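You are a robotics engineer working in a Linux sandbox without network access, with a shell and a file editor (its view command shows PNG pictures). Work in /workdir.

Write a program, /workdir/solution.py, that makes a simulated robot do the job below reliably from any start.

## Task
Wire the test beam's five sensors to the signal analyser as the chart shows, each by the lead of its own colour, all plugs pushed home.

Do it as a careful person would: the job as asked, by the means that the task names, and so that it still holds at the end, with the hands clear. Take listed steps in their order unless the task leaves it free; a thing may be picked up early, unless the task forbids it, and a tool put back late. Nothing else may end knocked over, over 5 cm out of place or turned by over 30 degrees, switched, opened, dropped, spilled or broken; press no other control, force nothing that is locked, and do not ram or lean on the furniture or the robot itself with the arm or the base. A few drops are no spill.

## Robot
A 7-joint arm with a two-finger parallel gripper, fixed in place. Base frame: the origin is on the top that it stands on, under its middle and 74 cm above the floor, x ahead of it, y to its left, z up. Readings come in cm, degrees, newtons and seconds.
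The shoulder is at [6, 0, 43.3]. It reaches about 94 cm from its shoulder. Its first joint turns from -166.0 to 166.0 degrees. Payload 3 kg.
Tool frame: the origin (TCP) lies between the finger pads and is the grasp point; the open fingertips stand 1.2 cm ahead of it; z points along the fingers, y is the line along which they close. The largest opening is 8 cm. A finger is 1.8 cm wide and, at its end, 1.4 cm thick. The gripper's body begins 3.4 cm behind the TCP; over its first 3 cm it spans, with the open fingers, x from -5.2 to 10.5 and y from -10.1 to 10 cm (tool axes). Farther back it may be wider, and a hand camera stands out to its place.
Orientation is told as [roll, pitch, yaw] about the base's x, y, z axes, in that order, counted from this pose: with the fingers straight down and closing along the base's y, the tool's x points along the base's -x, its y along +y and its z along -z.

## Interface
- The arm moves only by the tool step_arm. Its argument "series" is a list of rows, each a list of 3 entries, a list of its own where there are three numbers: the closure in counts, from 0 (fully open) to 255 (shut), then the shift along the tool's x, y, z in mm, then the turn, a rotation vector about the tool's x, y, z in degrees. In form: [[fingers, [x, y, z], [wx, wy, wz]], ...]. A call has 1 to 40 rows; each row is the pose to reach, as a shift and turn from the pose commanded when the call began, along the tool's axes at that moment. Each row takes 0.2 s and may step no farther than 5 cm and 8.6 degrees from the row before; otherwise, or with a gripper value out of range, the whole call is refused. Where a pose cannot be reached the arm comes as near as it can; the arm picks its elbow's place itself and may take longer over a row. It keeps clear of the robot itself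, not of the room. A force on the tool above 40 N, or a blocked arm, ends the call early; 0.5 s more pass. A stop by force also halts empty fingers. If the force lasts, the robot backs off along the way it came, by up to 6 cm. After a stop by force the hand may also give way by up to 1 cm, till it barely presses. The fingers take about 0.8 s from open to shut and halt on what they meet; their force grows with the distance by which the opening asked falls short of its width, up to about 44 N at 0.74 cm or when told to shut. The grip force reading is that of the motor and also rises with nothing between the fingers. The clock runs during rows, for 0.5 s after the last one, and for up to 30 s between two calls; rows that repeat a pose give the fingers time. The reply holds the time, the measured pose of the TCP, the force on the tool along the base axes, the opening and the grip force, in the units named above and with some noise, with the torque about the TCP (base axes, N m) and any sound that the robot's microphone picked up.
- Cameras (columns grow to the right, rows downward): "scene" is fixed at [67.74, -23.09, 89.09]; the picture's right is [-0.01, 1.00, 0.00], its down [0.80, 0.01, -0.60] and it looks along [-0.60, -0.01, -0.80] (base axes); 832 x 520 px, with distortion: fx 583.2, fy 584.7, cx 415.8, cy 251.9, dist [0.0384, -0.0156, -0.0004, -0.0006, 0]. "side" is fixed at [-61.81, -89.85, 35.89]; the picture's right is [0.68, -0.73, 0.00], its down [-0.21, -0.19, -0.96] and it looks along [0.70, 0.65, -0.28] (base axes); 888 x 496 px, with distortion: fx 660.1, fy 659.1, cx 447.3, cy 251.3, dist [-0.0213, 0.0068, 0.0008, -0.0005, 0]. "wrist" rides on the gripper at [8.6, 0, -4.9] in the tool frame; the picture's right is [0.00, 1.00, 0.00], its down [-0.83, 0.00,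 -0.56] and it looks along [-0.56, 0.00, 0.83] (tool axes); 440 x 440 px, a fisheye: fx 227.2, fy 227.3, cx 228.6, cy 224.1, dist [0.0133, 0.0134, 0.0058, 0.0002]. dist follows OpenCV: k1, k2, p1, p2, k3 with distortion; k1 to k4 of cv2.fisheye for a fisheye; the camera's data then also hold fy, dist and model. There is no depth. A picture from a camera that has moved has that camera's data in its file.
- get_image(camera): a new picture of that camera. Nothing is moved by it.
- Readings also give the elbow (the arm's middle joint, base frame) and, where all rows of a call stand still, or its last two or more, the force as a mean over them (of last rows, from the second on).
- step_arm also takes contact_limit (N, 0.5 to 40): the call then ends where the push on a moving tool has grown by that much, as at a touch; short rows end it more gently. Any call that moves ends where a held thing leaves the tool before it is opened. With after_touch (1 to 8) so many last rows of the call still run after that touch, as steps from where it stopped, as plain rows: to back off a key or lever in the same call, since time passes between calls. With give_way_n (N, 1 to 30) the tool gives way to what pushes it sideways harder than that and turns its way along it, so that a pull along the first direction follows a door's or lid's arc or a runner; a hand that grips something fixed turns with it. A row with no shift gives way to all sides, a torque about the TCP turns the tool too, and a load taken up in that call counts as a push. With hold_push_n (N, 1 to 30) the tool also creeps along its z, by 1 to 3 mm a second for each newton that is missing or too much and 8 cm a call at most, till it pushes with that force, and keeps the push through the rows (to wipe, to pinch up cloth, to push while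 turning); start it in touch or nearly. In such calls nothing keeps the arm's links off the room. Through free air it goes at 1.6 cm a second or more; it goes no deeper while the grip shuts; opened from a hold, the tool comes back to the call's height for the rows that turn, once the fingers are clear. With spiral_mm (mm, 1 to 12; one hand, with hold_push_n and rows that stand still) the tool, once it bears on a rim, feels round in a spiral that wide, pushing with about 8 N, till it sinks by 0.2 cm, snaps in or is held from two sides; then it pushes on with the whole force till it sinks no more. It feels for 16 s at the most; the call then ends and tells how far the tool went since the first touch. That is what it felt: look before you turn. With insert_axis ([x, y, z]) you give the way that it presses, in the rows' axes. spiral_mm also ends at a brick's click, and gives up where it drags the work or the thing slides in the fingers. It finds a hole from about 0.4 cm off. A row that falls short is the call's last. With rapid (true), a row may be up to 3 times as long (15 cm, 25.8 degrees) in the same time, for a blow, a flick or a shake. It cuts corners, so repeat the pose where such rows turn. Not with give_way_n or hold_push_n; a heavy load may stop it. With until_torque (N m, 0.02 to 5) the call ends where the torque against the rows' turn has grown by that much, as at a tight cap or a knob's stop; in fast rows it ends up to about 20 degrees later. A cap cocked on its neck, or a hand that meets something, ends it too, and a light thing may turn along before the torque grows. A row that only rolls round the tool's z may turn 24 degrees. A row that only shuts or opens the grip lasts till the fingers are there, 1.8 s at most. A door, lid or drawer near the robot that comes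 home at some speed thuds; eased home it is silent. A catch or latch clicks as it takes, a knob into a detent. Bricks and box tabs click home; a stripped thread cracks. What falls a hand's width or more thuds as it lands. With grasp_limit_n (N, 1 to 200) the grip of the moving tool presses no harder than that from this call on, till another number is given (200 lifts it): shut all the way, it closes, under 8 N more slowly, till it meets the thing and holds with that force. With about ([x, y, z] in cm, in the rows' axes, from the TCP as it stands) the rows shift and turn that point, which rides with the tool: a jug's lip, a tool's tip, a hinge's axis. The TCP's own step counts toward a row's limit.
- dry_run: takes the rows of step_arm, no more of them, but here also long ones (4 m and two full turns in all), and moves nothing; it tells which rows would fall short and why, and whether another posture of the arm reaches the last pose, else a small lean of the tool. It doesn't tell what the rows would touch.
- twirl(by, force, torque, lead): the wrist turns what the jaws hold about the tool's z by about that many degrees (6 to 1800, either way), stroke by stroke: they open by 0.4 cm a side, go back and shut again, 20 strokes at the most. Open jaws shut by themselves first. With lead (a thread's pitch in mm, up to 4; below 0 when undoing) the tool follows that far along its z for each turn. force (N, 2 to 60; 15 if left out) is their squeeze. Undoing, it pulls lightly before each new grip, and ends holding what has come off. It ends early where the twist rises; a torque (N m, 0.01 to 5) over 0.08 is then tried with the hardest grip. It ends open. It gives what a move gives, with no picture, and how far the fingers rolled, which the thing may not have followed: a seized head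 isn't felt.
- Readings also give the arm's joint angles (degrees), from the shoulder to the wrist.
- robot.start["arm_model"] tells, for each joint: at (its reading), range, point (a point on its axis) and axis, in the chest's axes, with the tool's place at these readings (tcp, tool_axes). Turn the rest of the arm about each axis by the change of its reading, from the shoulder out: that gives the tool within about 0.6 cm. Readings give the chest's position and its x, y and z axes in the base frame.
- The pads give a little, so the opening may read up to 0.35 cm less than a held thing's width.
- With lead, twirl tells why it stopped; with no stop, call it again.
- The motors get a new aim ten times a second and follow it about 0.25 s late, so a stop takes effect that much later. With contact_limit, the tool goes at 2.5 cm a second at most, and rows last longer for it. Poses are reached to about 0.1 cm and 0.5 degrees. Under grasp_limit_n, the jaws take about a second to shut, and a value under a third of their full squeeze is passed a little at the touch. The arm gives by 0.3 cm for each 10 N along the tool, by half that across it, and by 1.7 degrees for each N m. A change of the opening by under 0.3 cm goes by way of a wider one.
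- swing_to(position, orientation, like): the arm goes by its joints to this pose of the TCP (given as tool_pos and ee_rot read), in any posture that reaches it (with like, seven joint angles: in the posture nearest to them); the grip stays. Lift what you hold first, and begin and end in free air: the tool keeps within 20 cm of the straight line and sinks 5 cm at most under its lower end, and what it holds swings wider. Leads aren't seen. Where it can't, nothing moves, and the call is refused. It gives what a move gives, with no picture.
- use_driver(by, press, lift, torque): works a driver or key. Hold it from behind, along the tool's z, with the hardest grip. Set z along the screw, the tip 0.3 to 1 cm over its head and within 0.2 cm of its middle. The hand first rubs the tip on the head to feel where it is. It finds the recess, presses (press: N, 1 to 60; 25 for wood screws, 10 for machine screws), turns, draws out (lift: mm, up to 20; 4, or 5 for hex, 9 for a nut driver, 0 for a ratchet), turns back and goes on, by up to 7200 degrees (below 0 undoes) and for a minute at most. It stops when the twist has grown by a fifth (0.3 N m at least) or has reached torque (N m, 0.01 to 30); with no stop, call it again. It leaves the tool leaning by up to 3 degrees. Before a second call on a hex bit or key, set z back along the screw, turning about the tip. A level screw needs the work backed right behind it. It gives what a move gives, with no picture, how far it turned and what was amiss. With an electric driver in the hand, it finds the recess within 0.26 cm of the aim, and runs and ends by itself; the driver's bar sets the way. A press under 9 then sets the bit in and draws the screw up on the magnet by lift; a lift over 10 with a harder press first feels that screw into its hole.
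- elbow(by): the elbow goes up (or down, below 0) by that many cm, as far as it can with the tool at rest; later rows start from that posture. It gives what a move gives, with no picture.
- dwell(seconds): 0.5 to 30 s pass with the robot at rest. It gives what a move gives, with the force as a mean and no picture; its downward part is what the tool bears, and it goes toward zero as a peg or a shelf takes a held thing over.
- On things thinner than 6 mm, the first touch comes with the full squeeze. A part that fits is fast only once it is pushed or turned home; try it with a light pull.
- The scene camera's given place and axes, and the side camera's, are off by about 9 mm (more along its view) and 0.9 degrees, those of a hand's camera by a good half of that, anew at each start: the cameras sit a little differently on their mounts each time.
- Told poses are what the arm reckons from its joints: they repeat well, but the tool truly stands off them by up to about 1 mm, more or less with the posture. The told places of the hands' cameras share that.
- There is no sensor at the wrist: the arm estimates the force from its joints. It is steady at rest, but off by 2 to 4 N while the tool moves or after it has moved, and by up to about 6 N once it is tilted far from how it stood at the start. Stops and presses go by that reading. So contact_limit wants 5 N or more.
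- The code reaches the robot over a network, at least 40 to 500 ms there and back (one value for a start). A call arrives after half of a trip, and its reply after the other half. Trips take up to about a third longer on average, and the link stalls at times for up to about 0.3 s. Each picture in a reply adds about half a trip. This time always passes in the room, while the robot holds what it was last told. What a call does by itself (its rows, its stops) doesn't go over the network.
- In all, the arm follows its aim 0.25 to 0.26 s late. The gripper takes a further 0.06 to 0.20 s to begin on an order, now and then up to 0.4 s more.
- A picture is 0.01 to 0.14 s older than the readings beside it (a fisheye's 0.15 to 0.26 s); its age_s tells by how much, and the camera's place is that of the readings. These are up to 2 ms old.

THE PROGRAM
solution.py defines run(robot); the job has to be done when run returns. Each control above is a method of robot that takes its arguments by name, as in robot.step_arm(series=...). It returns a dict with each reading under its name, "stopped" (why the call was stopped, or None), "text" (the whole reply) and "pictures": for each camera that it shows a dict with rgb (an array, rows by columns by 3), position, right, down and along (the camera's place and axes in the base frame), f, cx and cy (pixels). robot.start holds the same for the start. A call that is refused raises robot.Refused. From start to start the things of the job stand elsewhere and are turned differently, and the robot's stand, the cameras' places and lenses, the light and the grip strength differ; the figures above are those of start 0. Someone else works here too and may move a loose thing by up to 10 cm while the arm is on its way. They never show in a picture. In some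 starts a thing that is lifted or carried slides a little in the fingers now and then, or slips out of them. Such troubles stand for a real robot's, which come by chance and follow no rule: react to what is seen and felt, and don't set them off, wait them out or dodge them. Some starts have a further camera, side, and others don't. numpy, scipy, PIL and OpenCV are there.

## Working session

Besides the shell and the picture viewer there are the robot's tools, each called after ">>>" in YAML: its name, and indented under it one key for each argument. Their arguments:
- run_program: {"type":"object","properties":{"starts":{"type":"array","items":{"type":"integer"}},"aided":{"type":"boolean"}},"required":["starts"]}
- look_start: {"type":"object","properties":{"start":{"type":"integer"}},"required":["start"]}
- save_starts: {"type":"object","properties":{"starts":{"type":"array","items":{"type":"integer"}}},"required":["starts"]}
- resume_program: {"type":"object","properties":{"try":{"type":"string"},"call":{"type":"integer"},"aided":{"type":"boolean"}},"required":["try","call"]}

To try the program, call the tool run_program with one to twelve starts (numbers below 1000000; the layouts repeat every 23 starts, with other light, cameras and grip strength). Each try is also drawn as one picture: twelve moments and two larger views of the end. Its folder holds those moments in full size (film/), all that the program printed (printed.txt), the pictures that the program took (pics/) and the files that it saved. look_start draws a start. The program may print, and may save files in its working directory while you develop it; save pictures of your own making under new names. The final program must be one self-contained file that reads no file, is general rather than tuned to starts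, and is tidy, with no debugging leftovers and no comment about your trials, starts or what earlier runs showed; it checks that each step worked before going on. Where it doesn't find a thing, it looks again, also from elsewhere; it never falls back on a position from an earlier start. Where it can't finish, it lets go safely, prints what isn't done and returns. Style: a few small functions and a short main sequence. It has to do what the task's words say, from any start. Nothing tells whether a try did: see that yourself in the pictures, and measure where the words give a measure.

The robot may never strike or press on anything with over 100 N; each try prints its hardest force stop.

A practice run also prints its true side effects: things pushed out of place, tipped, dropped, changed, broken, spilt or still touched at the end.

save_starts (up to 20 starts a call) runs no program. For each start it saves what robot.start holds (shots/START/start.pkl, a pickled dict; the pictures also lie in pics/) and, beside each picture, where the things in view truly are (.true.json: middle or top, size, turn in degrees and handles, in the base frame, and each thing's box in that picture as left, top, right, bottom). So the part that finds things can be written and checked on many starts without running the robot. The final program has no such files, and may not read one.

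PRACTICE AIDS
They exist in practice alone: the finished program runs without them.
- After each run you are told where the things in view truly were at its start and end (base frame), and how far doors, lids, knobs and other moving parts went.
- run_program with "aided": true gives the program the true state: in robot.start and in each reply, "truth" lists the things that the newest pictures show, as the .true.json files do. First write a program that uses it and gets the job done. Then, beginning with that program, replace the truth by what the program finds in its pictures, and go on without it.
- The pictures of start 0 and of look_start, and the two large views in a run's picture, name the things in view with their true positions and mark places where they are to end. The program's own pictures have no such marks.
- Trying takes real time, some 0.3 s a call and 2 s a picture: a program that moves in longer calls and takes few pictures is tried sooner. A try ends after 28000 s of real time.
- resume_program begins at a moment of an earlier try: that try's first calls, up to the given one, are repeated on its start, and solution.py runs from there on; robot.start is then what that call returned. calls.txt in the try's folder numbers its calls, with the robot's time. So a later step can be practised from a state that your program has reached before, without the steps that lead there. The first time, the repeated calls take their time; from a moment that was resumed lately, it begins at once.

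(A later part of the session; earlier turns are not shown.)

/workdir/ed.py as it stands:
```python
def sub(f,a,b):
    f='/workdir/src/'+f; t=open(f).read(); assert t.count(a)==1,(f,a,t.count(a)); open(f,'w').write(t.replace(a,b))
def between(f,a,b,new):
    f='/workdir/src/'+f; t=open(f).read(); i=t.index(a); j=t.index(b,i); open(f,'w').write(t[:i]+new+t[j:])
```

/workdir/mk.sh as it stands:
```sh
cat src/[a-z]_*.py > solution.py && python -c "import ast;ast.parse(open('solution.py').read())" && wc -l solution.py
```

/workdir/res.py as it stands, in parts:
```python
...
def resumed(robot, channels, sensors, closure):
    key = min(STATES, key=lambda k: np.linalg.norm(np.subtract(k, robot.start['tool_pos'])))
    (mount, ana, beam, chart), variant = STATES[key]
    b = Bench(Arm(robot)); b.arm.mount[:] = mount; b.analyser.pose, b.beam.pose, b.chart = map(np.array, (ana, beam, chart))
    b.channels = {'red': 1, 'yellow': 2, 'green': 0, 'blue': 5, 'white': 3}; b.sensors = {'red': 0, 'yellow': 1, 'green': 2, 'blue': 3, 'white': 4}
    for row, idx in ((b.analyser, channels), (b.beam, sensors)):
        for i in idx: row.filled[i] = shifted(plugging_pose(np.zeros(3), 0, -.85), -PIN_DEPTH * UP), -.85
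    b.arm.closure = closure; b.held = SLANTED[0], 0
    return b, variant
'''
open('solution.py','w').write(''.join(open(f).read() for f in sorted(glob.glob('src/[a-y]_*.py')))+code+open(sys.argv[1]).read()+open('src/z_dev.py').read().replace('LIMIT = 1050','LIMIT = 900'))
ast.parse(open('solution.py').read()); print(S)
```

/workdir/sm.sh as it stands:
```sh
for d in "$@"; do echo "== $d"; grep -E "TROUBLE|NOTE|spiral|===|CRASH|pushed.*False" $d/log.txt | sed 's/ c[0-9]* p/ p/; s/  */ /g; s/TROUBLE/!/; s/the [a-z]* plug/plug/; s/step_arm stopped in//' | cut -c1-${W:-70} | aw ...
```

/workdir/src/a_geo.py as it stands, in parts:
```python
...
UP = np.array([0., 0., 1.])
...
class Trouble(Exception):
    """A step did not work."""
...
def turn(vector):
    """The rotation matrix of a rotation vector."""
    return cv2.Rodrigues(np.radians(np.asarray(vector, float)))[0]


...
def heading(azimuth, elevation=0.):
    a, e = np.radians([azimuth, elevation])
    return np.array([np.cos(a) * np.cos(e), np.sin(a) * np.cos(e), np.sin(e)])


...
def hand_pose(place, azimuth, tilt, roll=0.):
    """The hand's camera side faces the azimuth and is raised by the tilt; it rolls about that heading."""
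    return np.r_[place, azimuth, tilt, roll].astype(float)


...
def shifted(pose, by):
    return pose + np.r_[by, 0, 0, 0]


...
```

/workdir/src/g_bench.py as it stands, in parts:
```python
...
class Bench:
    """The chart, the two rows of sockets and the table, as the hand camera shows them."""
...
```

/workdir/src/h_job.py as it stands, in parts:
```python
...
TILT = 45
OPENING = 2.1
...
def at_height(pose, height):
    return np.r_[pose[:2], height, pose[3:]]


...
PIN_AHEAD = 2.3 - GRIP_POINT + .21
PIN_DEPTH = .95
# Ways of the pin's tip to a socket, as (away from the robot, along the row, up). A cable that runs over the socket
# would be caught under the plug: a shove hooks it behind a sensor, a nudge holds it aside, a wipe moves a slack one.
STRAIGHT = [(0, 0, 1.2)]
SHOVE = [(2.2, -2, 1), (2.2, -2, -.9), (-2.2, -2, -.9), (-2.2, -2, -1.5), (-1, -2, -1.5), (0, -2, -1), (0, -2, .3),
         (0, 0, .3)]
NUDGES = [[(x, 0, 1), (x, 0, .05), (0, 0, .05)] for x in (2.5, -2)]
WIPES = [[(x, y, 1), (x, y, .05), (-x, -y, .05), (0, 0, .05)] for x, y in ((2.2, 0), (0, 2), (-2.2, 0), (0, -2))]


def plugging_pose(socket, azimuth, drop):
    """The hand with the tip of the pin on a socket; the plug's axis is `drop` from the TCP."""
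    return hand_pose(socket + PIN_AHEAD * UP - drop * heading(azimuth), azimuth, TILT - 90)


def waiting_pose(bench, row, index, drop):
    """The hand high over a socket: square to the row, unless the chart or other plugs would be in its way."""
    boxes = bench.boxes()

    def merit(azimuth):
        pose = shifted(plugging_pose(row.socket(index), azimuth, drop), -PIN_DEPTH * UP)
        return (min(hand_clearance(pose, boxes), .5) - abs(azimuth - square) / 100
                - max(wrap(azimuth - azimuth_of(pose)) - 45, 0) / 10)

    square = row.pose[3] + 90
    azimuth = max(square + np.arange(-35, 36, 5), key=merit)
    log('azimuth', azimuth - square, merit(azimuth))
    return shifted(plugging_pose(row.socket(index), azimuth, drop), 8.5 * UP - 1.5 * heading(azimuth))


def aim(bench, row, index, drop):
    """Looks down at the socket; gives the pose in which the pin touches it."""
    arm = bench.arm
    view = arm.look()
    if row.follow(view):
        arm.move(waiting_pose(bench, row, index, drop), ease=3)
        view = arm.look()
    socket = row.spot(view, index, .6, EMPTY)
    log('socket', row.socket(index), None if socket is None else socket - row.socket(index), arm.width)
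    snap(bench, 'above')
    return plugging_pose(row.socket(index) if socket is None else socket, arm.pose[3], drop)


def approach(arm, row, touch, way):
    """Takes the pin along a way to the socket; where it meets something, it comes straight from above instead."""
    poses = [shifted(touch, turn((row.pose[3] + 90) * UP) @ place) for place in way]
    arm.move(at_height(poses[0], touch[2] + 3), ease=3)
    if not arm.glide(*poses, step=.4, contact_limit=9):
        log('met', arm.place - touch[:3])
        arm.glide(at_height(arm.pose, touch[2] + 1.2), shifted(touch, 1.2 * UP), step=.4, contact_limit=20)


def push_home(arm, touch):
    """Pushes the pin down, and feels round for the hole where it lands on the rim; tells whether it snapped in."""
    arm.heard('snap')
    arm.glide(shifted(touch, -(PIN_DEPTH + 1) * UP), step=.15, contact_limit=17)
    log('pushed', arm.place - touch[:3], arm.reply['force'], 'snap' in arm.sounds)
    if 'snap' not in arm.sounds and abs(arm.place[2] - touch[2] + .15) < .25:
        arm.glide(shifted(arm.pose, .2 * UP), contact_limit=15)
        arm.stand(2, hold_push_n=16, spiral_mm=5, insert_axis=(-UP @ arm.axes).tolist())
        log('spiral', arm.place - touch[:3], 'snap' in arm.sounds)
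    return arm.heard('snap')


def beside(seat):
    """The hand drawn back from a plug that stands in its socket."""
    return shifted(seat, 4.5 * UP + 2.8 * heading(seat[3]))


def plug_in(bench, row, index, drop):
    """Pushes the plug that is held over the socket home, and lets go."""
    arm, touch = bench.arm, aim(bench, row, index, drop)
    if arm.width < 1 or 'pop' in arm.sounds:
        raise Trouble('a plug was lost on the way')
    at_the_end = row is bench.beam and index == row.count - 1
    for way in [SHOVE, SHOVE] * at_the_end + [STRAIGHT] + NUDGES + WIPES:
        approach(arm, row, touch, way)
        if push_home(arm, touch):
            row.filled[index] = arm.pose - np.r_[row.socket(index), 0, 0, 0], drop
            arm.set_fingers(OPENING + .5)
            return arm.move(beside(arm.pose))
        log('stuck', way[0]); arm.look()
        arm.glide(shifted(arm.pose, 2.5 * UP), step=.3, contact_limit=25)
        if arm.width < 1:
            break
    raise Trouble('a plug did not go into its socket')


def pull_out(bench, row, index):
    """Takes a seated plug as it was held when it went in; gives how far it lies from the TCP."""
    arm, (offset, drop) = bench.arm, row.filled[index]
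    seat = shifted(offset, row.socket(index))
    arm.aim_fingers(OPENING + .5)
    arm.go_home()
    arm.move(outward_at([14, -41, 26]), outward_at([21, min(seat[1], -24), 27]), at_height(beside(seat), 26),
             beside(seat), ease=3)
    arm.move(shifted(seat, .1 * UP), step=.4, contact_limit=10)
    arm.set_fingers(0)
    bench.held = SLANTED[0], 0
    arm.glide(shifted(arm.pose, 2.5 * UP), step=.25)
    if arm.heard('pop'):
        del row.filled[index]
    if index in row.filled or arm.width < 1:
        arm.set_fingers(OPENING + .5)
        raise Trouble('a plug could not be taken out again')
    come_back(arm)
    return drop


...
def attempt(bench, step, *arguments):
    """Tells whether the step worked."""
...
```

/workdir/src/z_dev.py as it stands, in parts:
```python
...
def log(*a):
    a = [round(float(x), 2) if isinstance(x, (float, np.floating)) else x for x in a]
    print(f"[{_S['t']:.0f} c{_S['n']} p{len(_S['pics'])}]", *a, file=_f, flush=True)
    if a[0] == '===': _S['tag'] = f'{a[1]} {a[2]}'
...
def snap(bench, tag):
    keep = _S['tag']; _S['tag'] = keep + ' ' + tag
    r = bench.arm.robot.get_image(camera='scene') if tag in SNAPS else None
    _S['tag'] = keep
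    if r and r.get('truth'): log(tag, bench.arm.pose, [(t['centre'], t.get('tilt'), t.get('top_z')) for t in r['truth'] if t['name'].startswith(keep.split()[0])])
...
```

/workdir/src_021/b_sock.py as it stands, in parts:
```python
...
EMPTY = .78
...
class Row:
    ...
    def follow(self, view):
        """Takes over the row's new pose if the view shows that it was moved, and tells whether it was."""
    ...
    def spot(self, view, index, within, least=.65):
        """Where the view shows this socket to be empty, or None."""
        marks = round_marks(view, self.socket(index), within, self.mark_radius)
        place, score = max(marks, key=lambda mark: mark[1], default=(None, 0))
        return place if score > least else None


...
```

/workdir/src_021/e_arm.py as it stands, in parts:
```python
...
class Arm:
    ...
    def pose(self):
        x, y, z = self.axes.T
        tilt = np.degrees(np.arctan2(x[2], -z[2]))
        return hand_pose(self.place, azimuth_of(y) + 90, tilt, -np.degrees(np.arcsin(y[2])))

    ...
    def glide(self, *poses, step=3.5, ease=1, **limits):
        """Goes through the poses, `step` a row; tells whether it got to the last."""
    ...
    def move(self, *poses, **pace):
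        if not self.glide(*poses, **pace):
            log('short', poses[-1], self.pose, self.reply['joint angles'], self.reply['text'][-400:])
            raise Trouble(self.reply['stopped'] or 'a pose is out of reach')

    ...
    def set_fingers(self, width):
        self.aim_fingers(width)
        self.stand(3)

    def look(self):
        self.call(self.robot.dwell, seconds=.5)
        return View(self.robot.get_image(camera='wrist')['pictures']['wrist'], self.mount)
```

```bash
cd /workdir; python - <<'E'
from ed import *
between('h_job.py','# Ways of the pin','def waiting_pose','''# Ways of the pin's tip to a socket, as (away from the robot, along the row, up). A cable that runs over the socket
# would be caught under the plug: a shove hooks it behind a sensor, a nudge holds it aside, a wipe moves a slack one.
STRAIGHT = [(0, 0, 1.2)]
SHOVE = [(2.2, -2, 1), (2.2, -2, -.9), (-2.2, -2, -.9), (-2.2, -2, -1.4), (-.9, -2, -1.4), (0, -2, -1), (0, -2, .3),
         (0, 0, .3)]
NUDGES = [[(x, 0, 1), (x, 0, .05), (0, 0, .05)] for x in (2.5, -2)]
WIPES = [[(x, y, 1), (x, y, .05), (-x, -y, .05), (0, 0, .05)] for x, y in ((2.2, 0), (0, 2), (-2.2, 0), (0, -2))]


def plugging_pose(tip, azimuth, drop, lean=0):
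    """The hand with the pin's tip at a place; the plug's axis is `drop` from the TCP."""
    place = tip + PIN_AHEAD * heading(azimuth, 90 + lean) - drop * heading(azimuth, lean)
    return hand_pose(place, azimuth, TILT - 90 + lean)


''')
between('h_job.py','def aim(bench','def push_home','''def aim(bench, row, index, drop):
    """Looks down at the socket, and gives its place."""
    arm = bench.arm
    view = arm.look()
    if row.follow(view):
        arm.move(waiting_pose(bench, row, index, drop), ease=3)
        view = arm.look()
    socket = row.spot(view, index, .6, EMPTY)
    log('socket', row.socket(index), None if socket is None else socket - row.socket(index), arm.width)
    return row.socket(index) if socket is None else socket


def approach(arm, row, socket, drop, way):
    """Takes the pin along a way to the socket; where it meets something, it comes straight from above instead.

    Below the socket's level the hand leans, to keep its body off the other plugs.
    """
    azimuth, axes = arm.pose[3], turn((row.pose[3] + 90) * UP)
    poses = [plugging_pose(socket + axes @ place, azimuth, drop, 12 * (place[2] < 0)) for place in way]
    above = plugging_pose(socket + 1.2 * UP, azimuth, drop)
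    arm.move(at_height(poses[0], above[2] + 1.8), ease=3)
    if not arm.glide(*poses, step=.4, contact_limit=9):
        log('met', arm.place - above[:3], arm.reply['text'][-300:] if not arm.reply['stopped'] else '')
        arm.glide(at_height(arm.pose, above[2]), above, step=.4, contact_limit=20)


''')
between('h_job.py','def plug_in(bench','def pull_out','''def stands_proud(row, seat):
    """Whether a plug stopped higher than the others in its row, as it does with a cable under it."""
    return bool(row.filled) and seat[2] > np.median([other[2] for other, _ in row.filled.values()]) + .26


def plug_in(bench, row, index, drop):
    """Pushes the plug that is held over the socket home, and lets go."""
    arm, socket = bench.arm, aim(bench, row, index, drop)
    if arm.width < 1 or 'pop' in arm.sounds:
        raise Trouble('a plug was lost on the way')
    touch = plugging_pose(socket, arm.pose[3], drop)
    at_the_end = row is bench.beam and index == row.count - 1
    for way in [SHOVE, SHOVE] * at_the_end + [STRAIGHT] + NUDGES + WIPES:
        approach(arm, row, socket, drop, way)
        snapped, seat = push_home(arm, touch), shifted(arm.pose, -row.socket(index))
        if snapped and (way is WIPES[-1] or not stands_proud(row, seat)):
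            row.filled[index] = seat, drop
            arm.set_fingers(OPENING + .5)
            return arm.move(beside(arm.pose))
        log('stuck', way[0], snapped); arm.look()
        arm.glide(shifted(arm.pose, 2.5 * UP), step=.3)
        if arm.width < 1:
            break
    raise Trouble('a plug did not go into its socket')


''')
sub('h_job.py','arm.move(shifted(seat, .1 * UP), step=.4, contact_limit=10)','arm.move(seat, step=.4, contact_limit=10)')
E
sed -i "s/shifted(plugging_pose(np.zeros(3), 0, -.85), -PIN_DEPTH \* UP)/shifted(plugging_pose(np.zeros(3), 0, -.85), -1.08 * UP)/" res.py
cat > exp/e6.py <<'E'
def run(robot):
    b, v = resumed(robot, [0, 1, 2, 3], [0, 1, 2], 255); arm = b.arm
    attempt(b, plug_in, b.beam, 4, -.85); arm.look(); attempt(b, free_hand, 'white'); snap(b, 'after'); attempt(b, Bench.inspect)
E
sed -i 's/LIMIT = 900/LIMIT = 1200/' res.py; python res.py exp/e6.py 023_start7:301 016_start0:237 016_start12:217 >/dev/null
```

```text
(no output)
```

>>> resume_program:
  try: "023_start7"
  call: 301
  aided: true

```text
start 7: the program ran to its end; ended at 753 s after 18 calls; force stops 0; side effects: none; picture: runs/024_start7/film.png
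truly, at the start (base frame, cm): red lead middle [-7.1, -36.8, 0.3]; red plug middle [-8.8, -23.9, 0.7], turned 180.0 degrees; red plug middle [-4.8, -23.9, 0.7], turned 0.0 degrees; yellow lead middle [9.3, -66.3, 0.4]; yellow plug middle [-3.6, -67.7, 0.7], turned -90.0 degrees; yellow plug middle [-3.6, -63.7, 0.7], turned -90.0 degrees; green lead middle [0.0, -36.9, 0.3]; green plug middle [-2.0, -23.9, 0.7], turned 180.0 degrees; green plug middle [1.9, -23.9, 0.7], turned 0.0 degrees; blue lead middle [16.7, -62.9, 0.3]; blue plug middle [3.7, -61.1, 0.7], turned -108.0 degrees; blue plug middle [4.9, -57.5, 0.7], turned 73.0 degrees; white lead middle [7.1, -36.8, 0.3]; white plug middle [4.8, -23.9, 0.7], turned 180.0 degrees; white plug middle [8.8, -23.9, 0.7], turned 0.0 degrees; signal analyser middle [22.9, -30.8, 2.6], turned -108.0 degrees
truly, at the end (base frame, cm): red lead middle [23.9, -10.3, 7.8]; red plug middle [24.8, -25.1, 6.5], turned 148.0 degrees; red plug middle [22.5, 8.0, 6.9], turned 74.0 degrees; yellow lead middle [22.8, -14.8, 8.1]; yellow plug middle [23.5, -28.8, 6.5], turned 136.0 degrees; yellow plug middle [22.5, 3.2, 6.9], turned 104.0 degrees; green lead middle [27.0, -13.9, 6.4]; green plug middle [26.0, -21.3, 6.6], turned 150.0 degrees; green plug middle [22.5, -1.6, 6.9], turned 127.0 degrees; blue lead middle [16.9, -62.3, 0.3]; blue plug middle [4.4, -59.2, 0.7], turned -112.0 degrees; blue plug middle [5.3, -56.3, 0.7], turned 73.0 degrees; white lead middle [22.2, -24.6, 8.0]; white plug middle [22.2, -32.7, 6.5], turned 151.0 degrees; white plug middle [22.5, -11.2, 6.9], turned 49.0 degrees; sensor test beam middle [22.5, 1.0, 2.8], turned -90.0 degrees
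truly, parts that move: desk lamp switch slides from 0 (shut) to 2 (open) mm: -0 at the start, -0 to -0 on the way, -0 at the end
```

```bash
cd /workdir; cut -c1-260 runs/024_start7/log.txt; cut -c1-150 runs/024_start7/moves.txt | head -20
```

```text
[717 c2 p1] socket [ 22.55 -11.16   5.62] None 1.25
[732 c6 p1] pushed [-0.01 -0.05 -0.94] [-0.7, -0.3, 1.2] True
[741 c12 p3] after [ 14.05 -41.09  25.88 -58.85 -45.1    0.35] [([22.2, -24.6, 8.0], None, 10.9), ([22.2, -32.7, 6.5], 1, None), ([22.5, -11.2, 6.9], 1, None)]
[752 c18 p5] real 1414.23
1 dwell {'seconds': 0.5} 717.1 [21.96, -11.21, 17.4] [0.1, -45.2, 179.6] [0.1, 0.9, 0.4] 1.25 [-73, 7, 47, 163, -26, 58, -180]  
3 step_arm  719.3 [25.6, -13.06, 11.79] [-0.3, -44.9, -179.8] [-0.1, 2.0, 0.5] 1.29 [-68, 27, 38, 152, -42, 60, -168]  
4 step_arm {'contact_limit': 9} 724.1 [20.95, -13.23, 7.96] [0.0, -33.1, 179.7] [-0.6, -0.9, -1.1] 1.29 [-71, 27, 27, 161, -62, 39, -160]  
5 step_arm {'contact_limit': 9} 729.0 [23.32, -11.16, 9.11] [0.2, -45.2, 179.5] [0.0, -0.9, -1.3] 1.29 [-66, 32, 34, 154, -47, 56, -162]  
6 step_arm {'contact_limit': 17} 732.1 [23.39, -11.21, 7.84] [0.2, -45.1, 179.8] [-0.7, -0.3, 1.2] 1.25 [-64, 34, 32, 153, -49, 55, -161] stopped in r
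7 step_arm  733.8 [23.35, -11.13, 7.86] [0.3, -45.1, 179.3] [-0.3, 0.2, 0.2] 2.57 [-64, 34, 32, 153, -49, 55, -161]  
8 step_arm  735.3 [26.2, -11.15, 12.32] [0.2, -45.1, 179.3] [-0.7, 0.6, -0.5] 2.57 [-67, 27, 40, 152, -39, 60, -167]  
9 dwell {'seconds': 0.5} 736.4 [26.2, -11.15, 12.32] [0.2, -45.1, 179.3] [-0.7, 0.5, -0.6] 2.57 [-67, 27, 40, 152, -39, 60, -167]  
11 step_arm  741.1 [14.05, -41.09, 25.88] [-0.5, -45.1, 121.5] [-1.3, 1.3, 0.1] 2.57 [-98, 22, 26, 119, -17, 87, -184]  
13 step_arm  746.6 [27.94, -30.77, 23.93] [-0.2, 35.2, -0.1] [-0.1, 0.9, -0.6] 2.57 [-113, 16, 68, 141, -41, 69, -14]  
14 dwell {'seconds': 0.5} 747.8 [27.94, -30.77, 23.94] [-0.2, 35.2, -0.1] [0.2, 0.4, -0.8] 2.57 [-113, 16, 68, 141, -41, 69, -14]  
16 step_arm  751.1 [27.65, -1.61, 24.09] [0.0, 35.0, 0.1] [0.7, 0.5, -1.3] 2.57 [-64, -29, 68, 164, 24, 68, -24]  
17 dwell {'seconds': 0.5} 752.2 [27.66, -1.61, 24.09] [0.1, 35.0, 0.2] [0.8, 0.3, -1.4] 2.57 [-63, -29, 68, 164, 24, 68, -24]  
```

```bash
cd /workdir; sh mk.sh; rm -rf src_025; cp -r src src_025
```

```text
1214 solution.py
```

>>> run_program:
  starts: [49,55,61,67,47,51,57,63]
  aided: true

```text
start 49: the program ran to its end; ended at 1052 s after 439 calls; force stops 1, the hardest at 40 N; side effects: hk blue lead b is still touched; hk green lead is still touched; hk blue lead is still touched; picture: runs/025_start49/film.png
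truly, at the start (base frame, cm): red lead middle [-7.1, -31.8, 0.3]; red plug middle [-8.8, -18.9, 0.7], turned 180.0 degrees; red plug middle [-4.8, -18.9, 0.7], turned 0.0 degrees; yellow lead middle [19.5, -64.4, 0.4]; yellow plug middle [6.5, -63.1, 0.7], turned 75.0 degrees; yellow plug middle [7.6, -59.2, 0.7], turned 75.0 degrees; green lead middle [0.0, -31.9, 0.3]; green plug middle [-2.0, -18.9, 0.7], turned 180.0 degrees; green plug middle [1.9, -18.9, 0.7], turned 0.0 degrees; blue lead middle [10.2, -61.1, 0.3]; blue plug middle [-1.0, -54.2, 0.7], turned -130.0 degrees; blue plug middle [1.5, -51.2, 0.7], turned 50.0 degrees; white lead middle [7.1, -31.8, 0.3]; white plug middle [4.8, -18.9, 0.7], turned 180.0 degrees; white plug middle [8.8, -18.9, 0.7], turned 0.0 degrees; signal analyser middle [22.1, -24.8, 2.6], turned -92.0 degrees
truly, at the end (base frame, cm): red lead middle [22.9, -5.2, 7.3]; red plug middle [22.3, -18.8, 6.5], turned 170.0 degrees; red plug middle [22.5, 13.0, 6.9], turned 136.0 degrees; yellow lead middle [21.8, -9.1, 7.5]; yellow plug middle [22.1, -22.8, 6.5], turned -173.0 degrees; yellow plug middle [22.5, 8.2, 6.9], turned 77.0 degrees; green lead middle [25.2, -7.0, 5.2]; green plug middle [22.5, -14.8, 6.5], turned 163.0 degrees; green plug middle [22.5, 3.4, 6.9], turned 118.0 degrees; blue lead middle [23.3, -18.9, 7.8]; blue plug middle [21.6, -34.8, 6.5], turned 177.0 degrees; blue plug middle [22.6, -1.4, 7.3], turned 3.0 degrees; white lead middle [24.7, -20.1, 7.2]; white plug middle [22.0, -26.8, 6.5], turned 168.0 degrees; white plug middle [22.5, -6.2, 6.9], turned 64.0 degrees; sensor test beam middle [22.5, 6.0, 2.8], turned -90.0 degrees

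start 55: the program ran to its end; ended at 755 s after 289 calls; force stops 0; side effects: none; picture: runs/025_start55/film.png
truly, at the start (base frame, cm): red lead middle [-7.1, -36.8, 0.3]; red plug middle [-8.8, -23.9, 0.7], turned 180.0 degrees; red plug middle [-4.8, -23.9, 0.7], turned 0.0 degrees; yellow lead middle [20.0, -66.1, 0.3]; yellow plug middle [7.4, -68.3, 0.7], turned 89.0 degrees; yellow plug middle [6.8, -62.0, 0.7], turned -102.0 degrees; green lead middle [0.0, -36.9, 0.3]; green plug middle [-2.0, -23.9, 0.7], turned 180.0 degrees; green plug middle [1.9, -23.9, 0.7], turned 0.0 degrees; blue lead middle [12.2, -62.5, 0.4]; blue plug middle [-1.0, -61.5, 0.7], turned 72.0 degrees; blue plug middle [0.2, -57.5, 0.7], turned 72.0 degrees; white lead middle [7.1, -36.8, 0.3]; white plug middle [4.8, -23.9, 0.7], turned 180.0 degrees; white plug middle [8.8, -23.9, 0.7], turned 0.0 degrees; signal analyser middle [22.4, -31.1, 2.6], turned -86.0 degrees
truly, at the end (base frame, cm): red lead middle [21.5, -10.2, 7.2]; red plug middle [21.9, -25.1, 6.5], turned 170.0 degrees; red plug middle [22.5, 8.0, 6.9], turned 43.0 degrees; yellow lead middle [21.8, -14.8, 7.6]; yellow plug middle [22.2, -29.1, 6.5], turned 173.0 degrees; yellow plug middle [22.5, 3.2, 6.9], turned 91.0 degrees; green lead middle [23.9, -13.1, 5.9]; green plug middle [21.6, -21.1, 6.5], turned 163.0 degrees; green plug middle [22.5, -1.6, 6.9], turned 152.0 degrees; blue lead middle [22.9, -25.2, 8.6]; blue plug middle [23.2, -41.0, 6.5], turned 165.0 degrees; blue plug middle [22.5, -6.4, 6.9], turned 137.0 degrees; white lead middle [24.5, -25.2, 7.1]; white plug middle [22.6, -33.1, 6.5], turned 171.0 degrees; white plug middle [22.6, -11.2, 6.9], turned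 60.0 degrees; signal analyser middle [22.4, -31.1, 2.6], turned -86.0 degrees
truly, parts that move: desk lamp switch slides from 0 (shut) to 2 (open) mm: -0 at the start, -0 to -0 on the way, -0 at the end
All five sensors are wired.

start 61: the program ran to its end; ended at 1055 s after 427 calls; force stops 0; side effects: hk blue lead a is still touched; picture: runs/025_start61/film.png
truly, at the start (base frame, cm): red lead middle [-7.3, -31.4, 0.3]; red plug middle [-8.9, -18.5, 0.7], turned 179.0 degrees; red plug middle [-5.0, -18.6, 0.7], turned -1.0 degrees; yellow lead middle [9.3, -61.2, 0.4]; yellow plug middle [-3.6, -62.7, 0.7], turned -90.0 degrees; yellow plug middle [-3.6, -58.7, 0.7], turned -90.0 degrees; green lead middle [-0.1, -31.9, 0.3]; green plug middle [-2.0, -18.9, 0.7], turned 180.0 degrees; green plug middle [1.9, -18.9, 0.7], turned 0.0 degrees; blue lead middle [17.2, -57.9, 0.3]; blue plug middle [4.4, -55.5, 0.7], turned -110.0 degrees; blue plug middle [5.7, -51.9, 0.7], turned 70.0 degrees; white lead middle [7.1, -31.8, 0.3]; white plug middle [4.8, -18.9, 0.7], turned 180.0 degrees; white plug middle [8.8, -18.9, 0.7], turned 0.0 degrees
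truly, at the end (base frame, cm): red lead middle [23.0, -5.4, 8.3]; red plug middle [23.6, -18.9, 6.5], turned 158.0 degrees; red plug middle [22.5, 13.0, 6.9], turned 136.0 degrees; yellow lead middle [22.6, -9.8, 8.5]; yellow plug middle [22.9, -22.9, 6.5], turned 144.0 degrees; yellow plug middle [22.5, 8.2, 6.9], turned 152.0 degrees; green lead middle [26.7, -8.7, 6.4]; green plug middle [24.4, -15.0, 6.5], turned 156.0 degrees; green plug middle [22.5, 3.5, 7.0], turned 162.0 degrees; blue lead middle [14.5, -44.0, 2.4]; blue plug middle [20.5, -34.7, 6.5], turned 165.0 degrees; blue plug middle [5.3, -58.3, 0.7], turned 74.0 degrees; white lead middle [17.2, -17.0, 7.9]; white plug middle [22.1, -26.8, 6.5], turned 156.0 degrees; white plug middle [22.5, -6.2, 6.9], turned 166.0 degrees; signal analyser middle [22.5, -24.9, 2.6], turned -101.0 degrees
truly, parts that move: desk lamp switch slides from 0 (shut) to 2 (open) mm: -0 at the start, -0 to -0 on the way, -0 at the end

start 67: the program ran to its end; ended at 691 s after 290 calls; force stops 0; side effects: none; picture: runs/025_start67/film.png
truly, at the start (base frame, cm): red lead middle [-7.1, -31.8, 0.3]; red plug middle [-8.8, -18.9, 0.7], turned 180.0 degrees; red plug middle [-4.8, -18.9, 0.7], turned 0.0 degrees; yellow lead middle [9.3, -61.2, 0.5]; yellow plug middle [-3.6, -62.9, 0.7], turned -90.0 degrees; yellow plug middle [-3.6, -58.8, 0.7], turned -90.0 degrees; green lead middle [0.0, -31.9, 0.3]; green plug middle [-2.0, -18.9, 0.7], turned 180.0 degrees; green plug middle [1.9, -18.9, 0.7], turned 0.0 degrees; blue lead middle [17.1, -59.6, 0.3]; blue plug middle [4.6, -55.8, 0.7], turned -116.0 degrees; blue plug middle [6.3, -52.2, 0.7], turned 64.0 degrees; white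 lead middle [7.1, -31.8, 0.3]; white plug middle [4.8, -18.9, 0.7], turned 180.0 degrees; white plug middle [8.8, -18.9, 0.7], turned 0.0 degrees
truly, at the end (base frame, cm): red lead middle [21.6, -5.1, 7.3]; red plug middle [22.5, -20.8, 6.5], turned 175.0 degrees; red plug middle [22.5, 13.0, 6.9], turned 60.0 degrees; yellow lead middle [22.3, -9.6, 7.5]; yellow plug middle [23.1, -24.7, 6.5], turned 173.0 degrees; yellow plug middle [22.5, 8.2, 6.9], turned 89.0 degrees; green lead middle [23.8, -7.9, 5.8]; green plug middle [21.9, -16.8, 6.5], turned 177.0 degrees; green plug middle [22.5, 3.4, 6.9], turned 87.0 degrees; blue lead middle [23.7, -20.3, 9.1]; blue plug middle [25.0, -36.6, 6.5], turned 168.0 degrees; blue plug middle [22.5, -1.4, 6.9], turned 54.0 degrees; white lead middle [25.2, -20.1, 7.0]; white plug middle [23.8, -28.7, 6.5], turned 179.0 degrees; white plug middle [22.5, -6.2, 6.9], turned 60.0 degrees; signal analyser middle [23.5, -26.7, 2.6], turned -81.0 degrees
truly, parts that move: desk lamp switch slides from 0 (shut) to 2 (open) mm: -0 at the start, -0 to -0 on the way, -0 at the end
All five sensors are wired.

start 47: the program ran to its end; ended at 1053 s after 447 calls; force stops 1, the hardest at 40 N; side effects: hk blue lead b is still touched; picture: runs/025_start47/film.png
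truly, at the start (base frame, cm): red lead middle [-7.6, -29.7, 0.3]; red plug middle [-9.0, -16.7, 0.7], turned 177.0 degrees; red plug middle [-5.0, -16.9, 0.7], turned -2.0 degrees; yellow lead middle [9.3, -60.9, 0.3]; yellow plug middle [-3.6, -62.9, 0.7], turned -90.0 degrees; yellow plug middle [-3.6, -58.9, 0.7], turned 90.0 degrees; green lead middle [-0.1, -31.8, 0.3]; green plug middle [-2.0, -18.9, 0.7], turned 180.0 degrees; green plug middle [2.0, -18.9, 0.7], turned 0.0 degrees; blue lead middle [16.2, -49.4, 0.3]; blue plug middle [5.0, -55.9, 0.7], turned -69.0 degrees; blue plug middle [3.5, -52.3, 0.7], turned 111.0 degrees; white lead middle [7.2, -29.7, 0.3]; white plug middle [5.0, -16.8, 0.7], turned 180.0 degrees; white plug middle [9.0, -16.9, 0.7], turned 0.0 degrees
truly, at the end (base frame, cm): red lead middle [23.6, -4.6, 7.0]; red plug middle [23.5, -18.4, 6.5], turned -176.0 degrees; red plug middle [22.5, 13.0, 6.9], turned 105.0 degrees; yellow lead middle [23.4, -8.4, 6.9]; yellow plug middle [23.4, -22.4, 6.5], turned 159.0 degrees; yellow plug middle [22.5, 8.2, 6.9], turned 42.0 degrees; green lead middle [24.2, 4.1, 6.4]; green plug middle [22.3, -10.3, 1.5], turned -179.0 degrees; green plug middle [15.4, 1.7, 1.6], turned 136.0 degrees; blue lead middle [23.4, -19.6, 8.6]; blue plug middle [23.2, -34.4, 6.5], turned 162.0 degrees; blue plug middle [22.5, -1.4, 7.3], turned 139.0 degrees; white lead middle [25.1, -19.5, 7.1]; white plug middle [23.3, -26.4, 6.5], turned 158.0 degrees; white plug middle [22.5, -6.2, 6.9], turned 55.0 degrees; sensor test beam middle [22.5, 6.0, 2.8], turned -90.0 degrees
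truly, parts that move: desk lamp switch slides from 0 (shut) to 2 (open) mm: -0 at the start, -0 to -0 on the way, -0 at the end

start 51: the program ran to its end; ended at 682 s after 284 calls; force stops 0; side effects: none; picture: runs/025_start51/film.png
truly, at the start (base frame, cm): red lead middle [-7.1, -31.8, 0.3]; red plug middle [-8.8, -18.9, 0.7], turned 180.0 degrees; red plug middle [-4.8, -18.9, 0.7], turned 0.0 degrees; yellow lead middle [9.3, -60.9, 0.3]; yellow plug middle [-3.6, -62.9, 0.7], turned -90.0 degrees; yellow plug middle [-3.6, -58.9, 0.7], turned 90.0 degrees; green lead middle [0.0, -31.9, 0.3]; green plug middle [-2.0, -18.9, 0.7], turned 180.0 degrees; green plug middle [1.9, -18.9, 0.7], turned 0.0 degrees; blue lead middle [18.6, -48.3, 0.3]; blue plug middle [7.8, -55.5, 0.7], turned -65.0 degrees; blue plug middle [6.1, -51.9, 0.7], turned 115.0 degrees; white lead middle [7.1, -31.8, 0.3]; white plug middle [4.8, -18.9, 0.7], turned 180.0 degrees; white plug middle [8.8, -18.9, 0.7], turned 0.0 degrees; orange t-shirt middle [57.0, -47.7, 3.0], its own corners (two of the hem, then the upper outer ends) [[53.9, -48.8, 0.9], [56.4, -49.5, 0.1], [62.9, -56.3, 0.1], [54.3, -37.7, 0.2]], the middle of its top edge [61.4, -46.0, 0.2], 22% lying open
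truly, at the end (base frame, cm): red lead middle [21.3, -5.4, 8.0]; red plug middle [22.3, -17.7, 6.5], turned 168.0 degrees; red plug middle [21.3, 13.0, 6.9], turned 169.0 degrees; yellow lead middle [21.5, -9.4, 7.8]; yellow plug middle [22.3, -21.7, 6.5], turned 166.0 degrees; yellow plug middle [21.7, 8.2, 6.9], turned 159.0 degrees; green lead middle [24.4, -5.9, 5.4]; green plug middle [22.3, -13.7, 6.5], turned 171.0 degrees; green plug middle [21.9, 3.5, 7.0], turned 108.0 degrees; blue lead middle [22.7, -19.6, 9.1]; blue plug middle [22.4, -33.7, 6.5], turned 159.0 degrees; blue plug middle [22.4, -1.3, 6.9], turned 77.0 degrees; white lead middle [24.7, -19.5, 7.1]; white plug middle [22.3, -25.8, 6.5], turned 167.0 degrees; white plug middle [22.6, -6.1, 7.0], turned 79.0 degrees; signal analyser middle [22.3, -23.8, 2.6], turned -90.0 degrees
truly, parts that move: desk lamp switch slides from 0 (shut) to 2 (open) mm: -0 at the start, -0 to -0 on the way, -0 at the end
All five sensors are wired.

start 57: the program ran to its end; ended at 1013 s after 436 calls; force stops 1, the hardest at 40 N; side effects: none; picture: runs/025_start57/film.png
truly, at the start (base frame, cm): red lead middle [-7.4, -35.2, 0.3]; red plug middle [-8.9, -22.3, 0.7], turned 178.0 degrees; red plug middle [-4.9, -22.4, 0.7], turned -2.0 degrees; yellow lead middle [9.3, -66.0, 0.3]; yellow plug middle [-3.6, -67.9, 0.7], turned -90.0 degrees; yellow plug middle [-3.6, -63.9, 0.7], turned 90.0 degrees; green lead middle [-0.1, -36.9, 0.3]; green plug middle [-2.0, -23.9, 0.7], turned 180.0 degrees; green plug middle [2.0, -23.9, 0.7], turned 0.0 degrees; blue lead middle [18.1, -59.6, 0.3]; blue plug middle [5.1, -60.4, 0.7], turned -95.0 degrees; blue plug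 middle [5.4, -56.5, 0.7], turned 85.0 degrees; white lead middle [7.1, -36.4, 0.3]; white plug middle [5.0, -23.4, 0.7], turned 180.0 degrees; white plug middle [8.9, -23.5, 0.7], turned 0.0 degrees; signal analyser middle [23.0, -31.0, 2.6], turned -90.0 degrees
truly, at the end (base frame, cm): red lead middle [21.9, -10.5, 7.7]; red plug middle [23.0, -25.0, 6.5], turned 169.0 degrees; red plug middle [22.5, 8.0, 6.9], turned 135.0 degrees; yellow lead middle [22.3, -14.6, 7.3]; yellow plug middle [23.0, -29.0, 6.5], turned 171.0 degrees; yellow plug middle [22.5, 3.2, 6.9], turned 91.0 degrees; green lead middle [24.7, -13.0, 5.8]; green plug middle [23.0, -21.0, 6.6], turned 177.0 degrees; green plug middle [22.5, -1.6, 6.9], turned 132.0 degrees; blue lead middle [23.4, -25.2, 9.1]; blue plug middle [23.0, -41.0, 6.5], turned 168.0 degrees; blue plug middle [22.5, -6.4, 6.9], turned 133.0 degrees; white lead middle [23.8, -25.8, 7.8]; white plug middle [23.0, -33.0, 6.5], turned -145.0 degrees; white plug middle [22.5, -11.2, 6.9], turned 44.0 degrees; signal analyser middle [23.0, -31.0, 2.6], turned -90.0 degrees
truly, parts that move: desk lamp switch slides from 0 (shut) to 2 (open) mm: -0 at the start, -0 to -0 on the way, -0 at the end
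All five sensors are wired.

start 63: the program ran to its end; ended at 716 s after 303 calls; force stops 0; side effects: none; picture: runs/025_start63/film.png
truly, at the start (base frame, cm): red lead middle [-6.6, -36.8, 0.4]; red plug middle [-8.9, -23.9, 0.7], turned 0.0 degrees; red plug middle [-4.8, -23.9, 0.7], turned 0.0 degrees; yellow lead middle [9.3, -66.3, 0.5]; yellow plug middle [-3.6, -67.7, 0.7], turned -90.0 degrees; yellow plug middle [-3.6, -63.7, 0.7], turned -90.0 degrees; green lead middle [-8.4, -29.4, 0.2]; green plug middle [-4.0, -17.1, 0.7], turned -28.0 degrees; green plug middle [-0.5, -18.9, 0.7], turned -28.0 degrees; blue lead middle [18.7, -64.8, 0.3]; blue plug middle [6.6, -60.0, 0.7], turned -120.0 degrees; blue plug middle [8.6, -56.7, 0.7], turned 60.0 degrees; white lead middle [6.6, -37.8, 0.3]; white plug middle [4.7, -24.9, 0.7], turned 180.0 degrees; white plug middle [8.6, -24.9, 0.7], turned 0.0 degrees; signal analyser middle [22.1, -31.2, 2.6], turned -93.0 degrees
truly, at the end (base frame, cm): red lead middle [23.8, -10.7, 7.3]; red plug middle [22.5, 8.0, 6.9], turned -19.0 degrees; red plug middle [22.4, -25.2, 6.5], turned 167.0 degrees; yellow lead middle [22.1, -15.0, 7.6]; yellow plug middle [22.2, -29.2, 6.5], turned 146.0 degrees; yellow plug middle [22.5, 3.2, 6.9], turned 92.0 degrees; green lead middle [24.2, -13.0, 5.7]; green plug middle [22.6, -21.3, 6.5], turned -172.0 degrees; green plug middle [22.5, -1.6, 6.9], turned 103.0 degrees; blue lead middle [21.7, -25.3, 9.9]; blue plug middle [21.5, -41.2, 6.5], turned 146.0 degrees; blue plug middle [22.5, -6.4, 6.9], turned 65.0 degrees; white lead middle [23.8, -25.5, 7.2]; white plug middle [22.0, -33.2, 6.5], turned 164.0 degrees; white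 plug middle [22.5, -11.2, 6.9], turned 60.0 degrees; signal analyser middle [22.1, -31.2, 2.6], turned -93.0 degrees
truly, parts that move: desk lamp switch slides from 0 (shut) to 2 (open) mm: -0 at the start, -0 to -0 on the way, -0 at the end
All five sensors are wired.
```

```bash
cd /workdir; sh sm.sh runs/025_*; tail -qn1 runs/025_*/log.txt
```

```text
== runs/025_start47
[37 p6] === green 0 | [69 p8] ! plug_next_end plug was hemmed in | [71 p9] === green 1 | [114 p11] ! plug_next_end plug was hemmed in | [116 p12] === green 2 | [155 p14] ! plug_next_end plug was hemmed in | [158 p15] === green 3 | [201 p17] ! plug_next_end plug was hemmed in | [203 p18] === green 4 | [223 p20] ! plug_next_end plug is not where it was | [226 p21] === green 5 | [248 p23] ! plug_next_end plug is not where it was | [251 p24] === green 6 | [274 p26] ! plug_next_end plug is not where it was | [276 p27] === green 7 | [299 p29] ! plug_next_end plug is not where it was | [302 p30] === green 8 | [325 p32] ! plug_next_end plug is not where it was | [327 p33] === green 9 | [350 p35] ! plug_next_end plug is not where it was | [352 p36] === red 0 | [385 p38] ! plug_next_end plug was hemmed in | [387 p39] === red 1 | [462 p43] === red 0 | [528 p47] === yellow 0 | [592 p51] === yellow 0 | [657 p55] === white 0 | [686 p57] ! plug_next_end plug is not held well | [688 p57] ! free_hand a pose is out of reach | [700 p58] === white 1 | [777 p62] === white 0 | [851 p66] === blue 0 | [911 p70] === blue 0 | [969 p73] pushed [ 0.06 0.03 -0.88] [-0.6, 0.2, 2.1] False | [982 p74] pushed [ 0.06 0.02 -0.9 ] [-1.4, -1.2, 2.6] False | [994 p75] pushed [ 0.06 0. -0.88] [-1.3, -0.2, 2.9] False | [1009 p76] pushed [ 0.03 0.02 -0.88] [-1.3, 0.2, 2.7] False | [1024 p77] pushed [ 0.04 0.01 -0.93] [-0.9, -0.2, 1.6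] False | [1038 p78] pushed [ 0.06 0.01 -0.91] [-1.5, 0.1, 2.0] False | [1053 p79] pushed [ 0.05 0. -0.93] [-2.7, 0.0, 1.7] False | [1053 p79] CRASH Traceback (most recent call last): | 
== runs/025_start49
[36 p6] === green 0 | [101 p10] === green 0 | [157 p14] === red 0 | [222 p18] === red 0 | [288 p22] === yellow 0 | [350 p26] === yellow 0 | [414 p30] === white 0 | [478 p34] === white 0 | [550 p38] === blue 0 | [613 p42] === blue 0 | [668 p45] pushed [ 0.07 -0.11 -0.87] [3.8, 0.9, -1.4] False | [680 p46] pushed [ 0.16 -0.06 -0.96] [4.3, 1.1, 0.5] False | [694 p47] pushed [ 0.03 -0.09 -1.58] [2.1, 1.7, 14.7] False | [710 p48] pushed [-0.03 -0.08 -1.65] [0.1, 0.6, 14.5] False | [725 p49] pushed [ 0.05 -0.06 -1.6 ] [1.7, 1.7, 15.5] False | [740 p50] pushed [ 0.03 -0.05 -1.63] [1.2, 0.8, 10.1] False | [756 p51] pushed [-0. -0.07 -1.66] [2.0, 0.2, 11.5] False | [760 p52] ! plug_next_end a plug did not go into its socket | [782 p53] === blue 1 | [835 p56] pushed [ 0.06 -0.1 -0.74] [3.2, 0.8, 2.6] False | [847 p57] pushed [ 0.07 -0.07 -0.84] [4.3, 2.3, -1.5] False | [860 p58] pushed [ 0.03 -0.05 -0.69] [1.6, 1.7, 4.8] False | [874 p59] pushed [ 0.03 -0.04 -0.77] [1.1, 0.7, 2.0] False | [888 p60] pushed [ 0. -0.1 -0.78] [1.8, 0.9, 3.4] False | [903 p61] pushed [ 0.02 -0.07 -0.8 ] [3.5, 2.3, 1.7] False | [917 p62] pushed [ 0. -0.08 -0.81] [1.8, 0.8, -1.7] False | [921 p63] ! plug_next_end a plug did not go into its socket | [941 p64] === blue 2 | [996 p67] pushed [-0.03 -0.09 -1.07] [-0.6, 2.0, -1.2] False | [1009 p68] pushed [ 0.01 -0.07 -1.13] [0.9, 2.4, -2.7] False | [1022 p69] pushed [ 0.03 -0.07 -1.08] [2.5, 1.4, -0.2] False | [1037 p70] pushed [ 0.05 -0.08 -1.13] [0.8, -2.1, -0.4] False | [1052 p71] pushed [-0.02 -0.07 -1.07] [1.9, 1.4, 0.3] False | [1052 p71] CRASH Traceback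 (most recent call last): | 
== runs/025_start51
[37 p6] === green 0 | [101 p10] === green 0 | [156 p14] === red 0 | [222 p18] === red 0 | [277 p22] === yellow 0 | [340 p26] === yellow 0 | [404 p30] === white 0 | [469 p34] === white 0 | [541 p38] === blue 0 | [602 p42] === blue 0 | 
== runs/025_start55
[40 p6] === green 0 | [109 p10] === green 0 | [179 p14] === red 0 | [249 p18] === red 0 | [320 p22] === yellow 0 | [387 p26] === yellow 0 | [456 p30] === white 0 | [526 p34] === white 0 | [604 p38] === blue 0 | [670 p42] === blue 0 | 
== runs/025_start57
[36 p6] === green 0 | [100 p10] === green 0 | [164 p14] === red 0 | [229 p18] === red 0 | [293 p22] === yellow 0 | [354 p26] === yellow 0 | [418 p30] === white 0 | [458 p32] ! plug_next_end plug was hemmed in | [460 p33] === white 1 | [496 p35] ! plug_next_end plug is not held well | [513 p36] === white 2 | [543 p38] ! plug_next_end plug is not held well | [551 p38] ! free_hand a pose is out of reach | [566 p39] === white 3 | [592 p41] ! plug_next_end plug is not held well | [605 p42] === white 4 | [648 p44] ! plug_next_end plug was hemmed in | [650 p45] === white 5 | [688 p47] ! plug_next_end plug was hemmed in | [690 p48] === white 6 | [735 p50] ! plug_next_end plug was hemmed in | [737 p51] === white 7 | [803 p55] === white 0 | [875 p59] === blue 0 | [935 p63] === blue 0 | 
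== runs/025_start61
[47 p8] === green 0 | [113 p12] === green 0 | [171 p16] === red 0 | [239 p20] === red 0 | [308 p24] === yellow 0 | [374 p28] === yellow 0 | [440 p32] === white 0 | [476 p34] ! plug_next_end plug was hemmed in | [478 p35] === white 1 | [556 p39] === white 0 | [623 p42] pushed [-0.04 -0.01 -0.67] [2.3, -2.3, 1.7] False | [641 p43] pushed [-0.05 -0. -0.67] [3.0, -1.0, 1.7] False | [653 p44] pushed [ 0.05 -0.02 -0.01] [1.5, -2.2, -2.2] False | [662 p44] NOTE  row 2: it sank and bears again, or is held from two si | [662 p44] spiral [-0.02 -0.06 -0.59] False | [683 p46] === blue 0 | [747 p50] === blue 0 | [771 p52] ! plug_next_end plug is not where it was | [773 p53] === blue 1 | [828 p56] pushed [-0.08 -0.06 -1.06] [2.9, -2.2, 0.3] False | [842 p57] pushed [-0.05 -0.05 -1.08] [1.3, -1.6, 1.8] False | [854 p58] pushed [-0.02 -0.07 -0.78] [2.3, -1.5, 6.8] False | [869 p59] pushed [-0.06 -0.05 -1.08] [0.0, -3.0, 2.7] False | [884 p60] pushed [-0.02 -0.06 -1.09] [1.5, -1.4, 2.6] False | [900 p61] pushed [-0.02 -0.07 -1.05] [3.5, -1.4, 1.6] False | [915 p62] pushed [-0.03 -0.09 -1.05] [2.9, -2.7, 0.8] False | [919 p63] ! plug_next_end a plug did not go into its socket | [942 p64] === blue 2 | [969 p67] ! plug_next_end plug is not where it was | [971 p68] === blue 3 | [998 p71] ! plug_next_end plug is not where it was | [1000 p72] === blue 4 | [1021 p72] NOTE step_arm None ['heard: pop'] | [1055 p73] CRASH Traceback (most recent call last): | 
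== runs/025_start63
[35 p6] === green 0 | [100 p10] === green 0 | [153 p14] === red 0 | [217 p18] === red 0 | [281 p22] === yellow 0 | [343 p26] === yellow 0 | [404 p30] === white 0 | [436 p32] ! plug_next_end plug was hemmed in | [439 p33] === white 1 | [509 p37] === white 0 | [579 p41] === blue 0 | [640 p45] === blue 0 | 
== runs/025_start67
[36 p6] === green 0 | [101 p10] === green 0 | [164 p14] === red 0 | [229 p18] === red 0 | [294 p22] === yellow 0 | [356 p26] === yellow 0 | [419 p30] === white 0 | [482 p34] === white 0 | [553 p38] === blue 0 | [614 p42] === blue 0 | 
[1053 c448 p79] real 1943.74
[1052 c440 p71] real 2459.69
[681 c284 p49] real 1240.61
[754 c289 p49] real 1286.7
[1013 c436 p70] real 1689.14
[1055 c428 p73] real 2245.04
[716 c303 p52] real 1325.81
[691 c290 p49] real 1320.5
```

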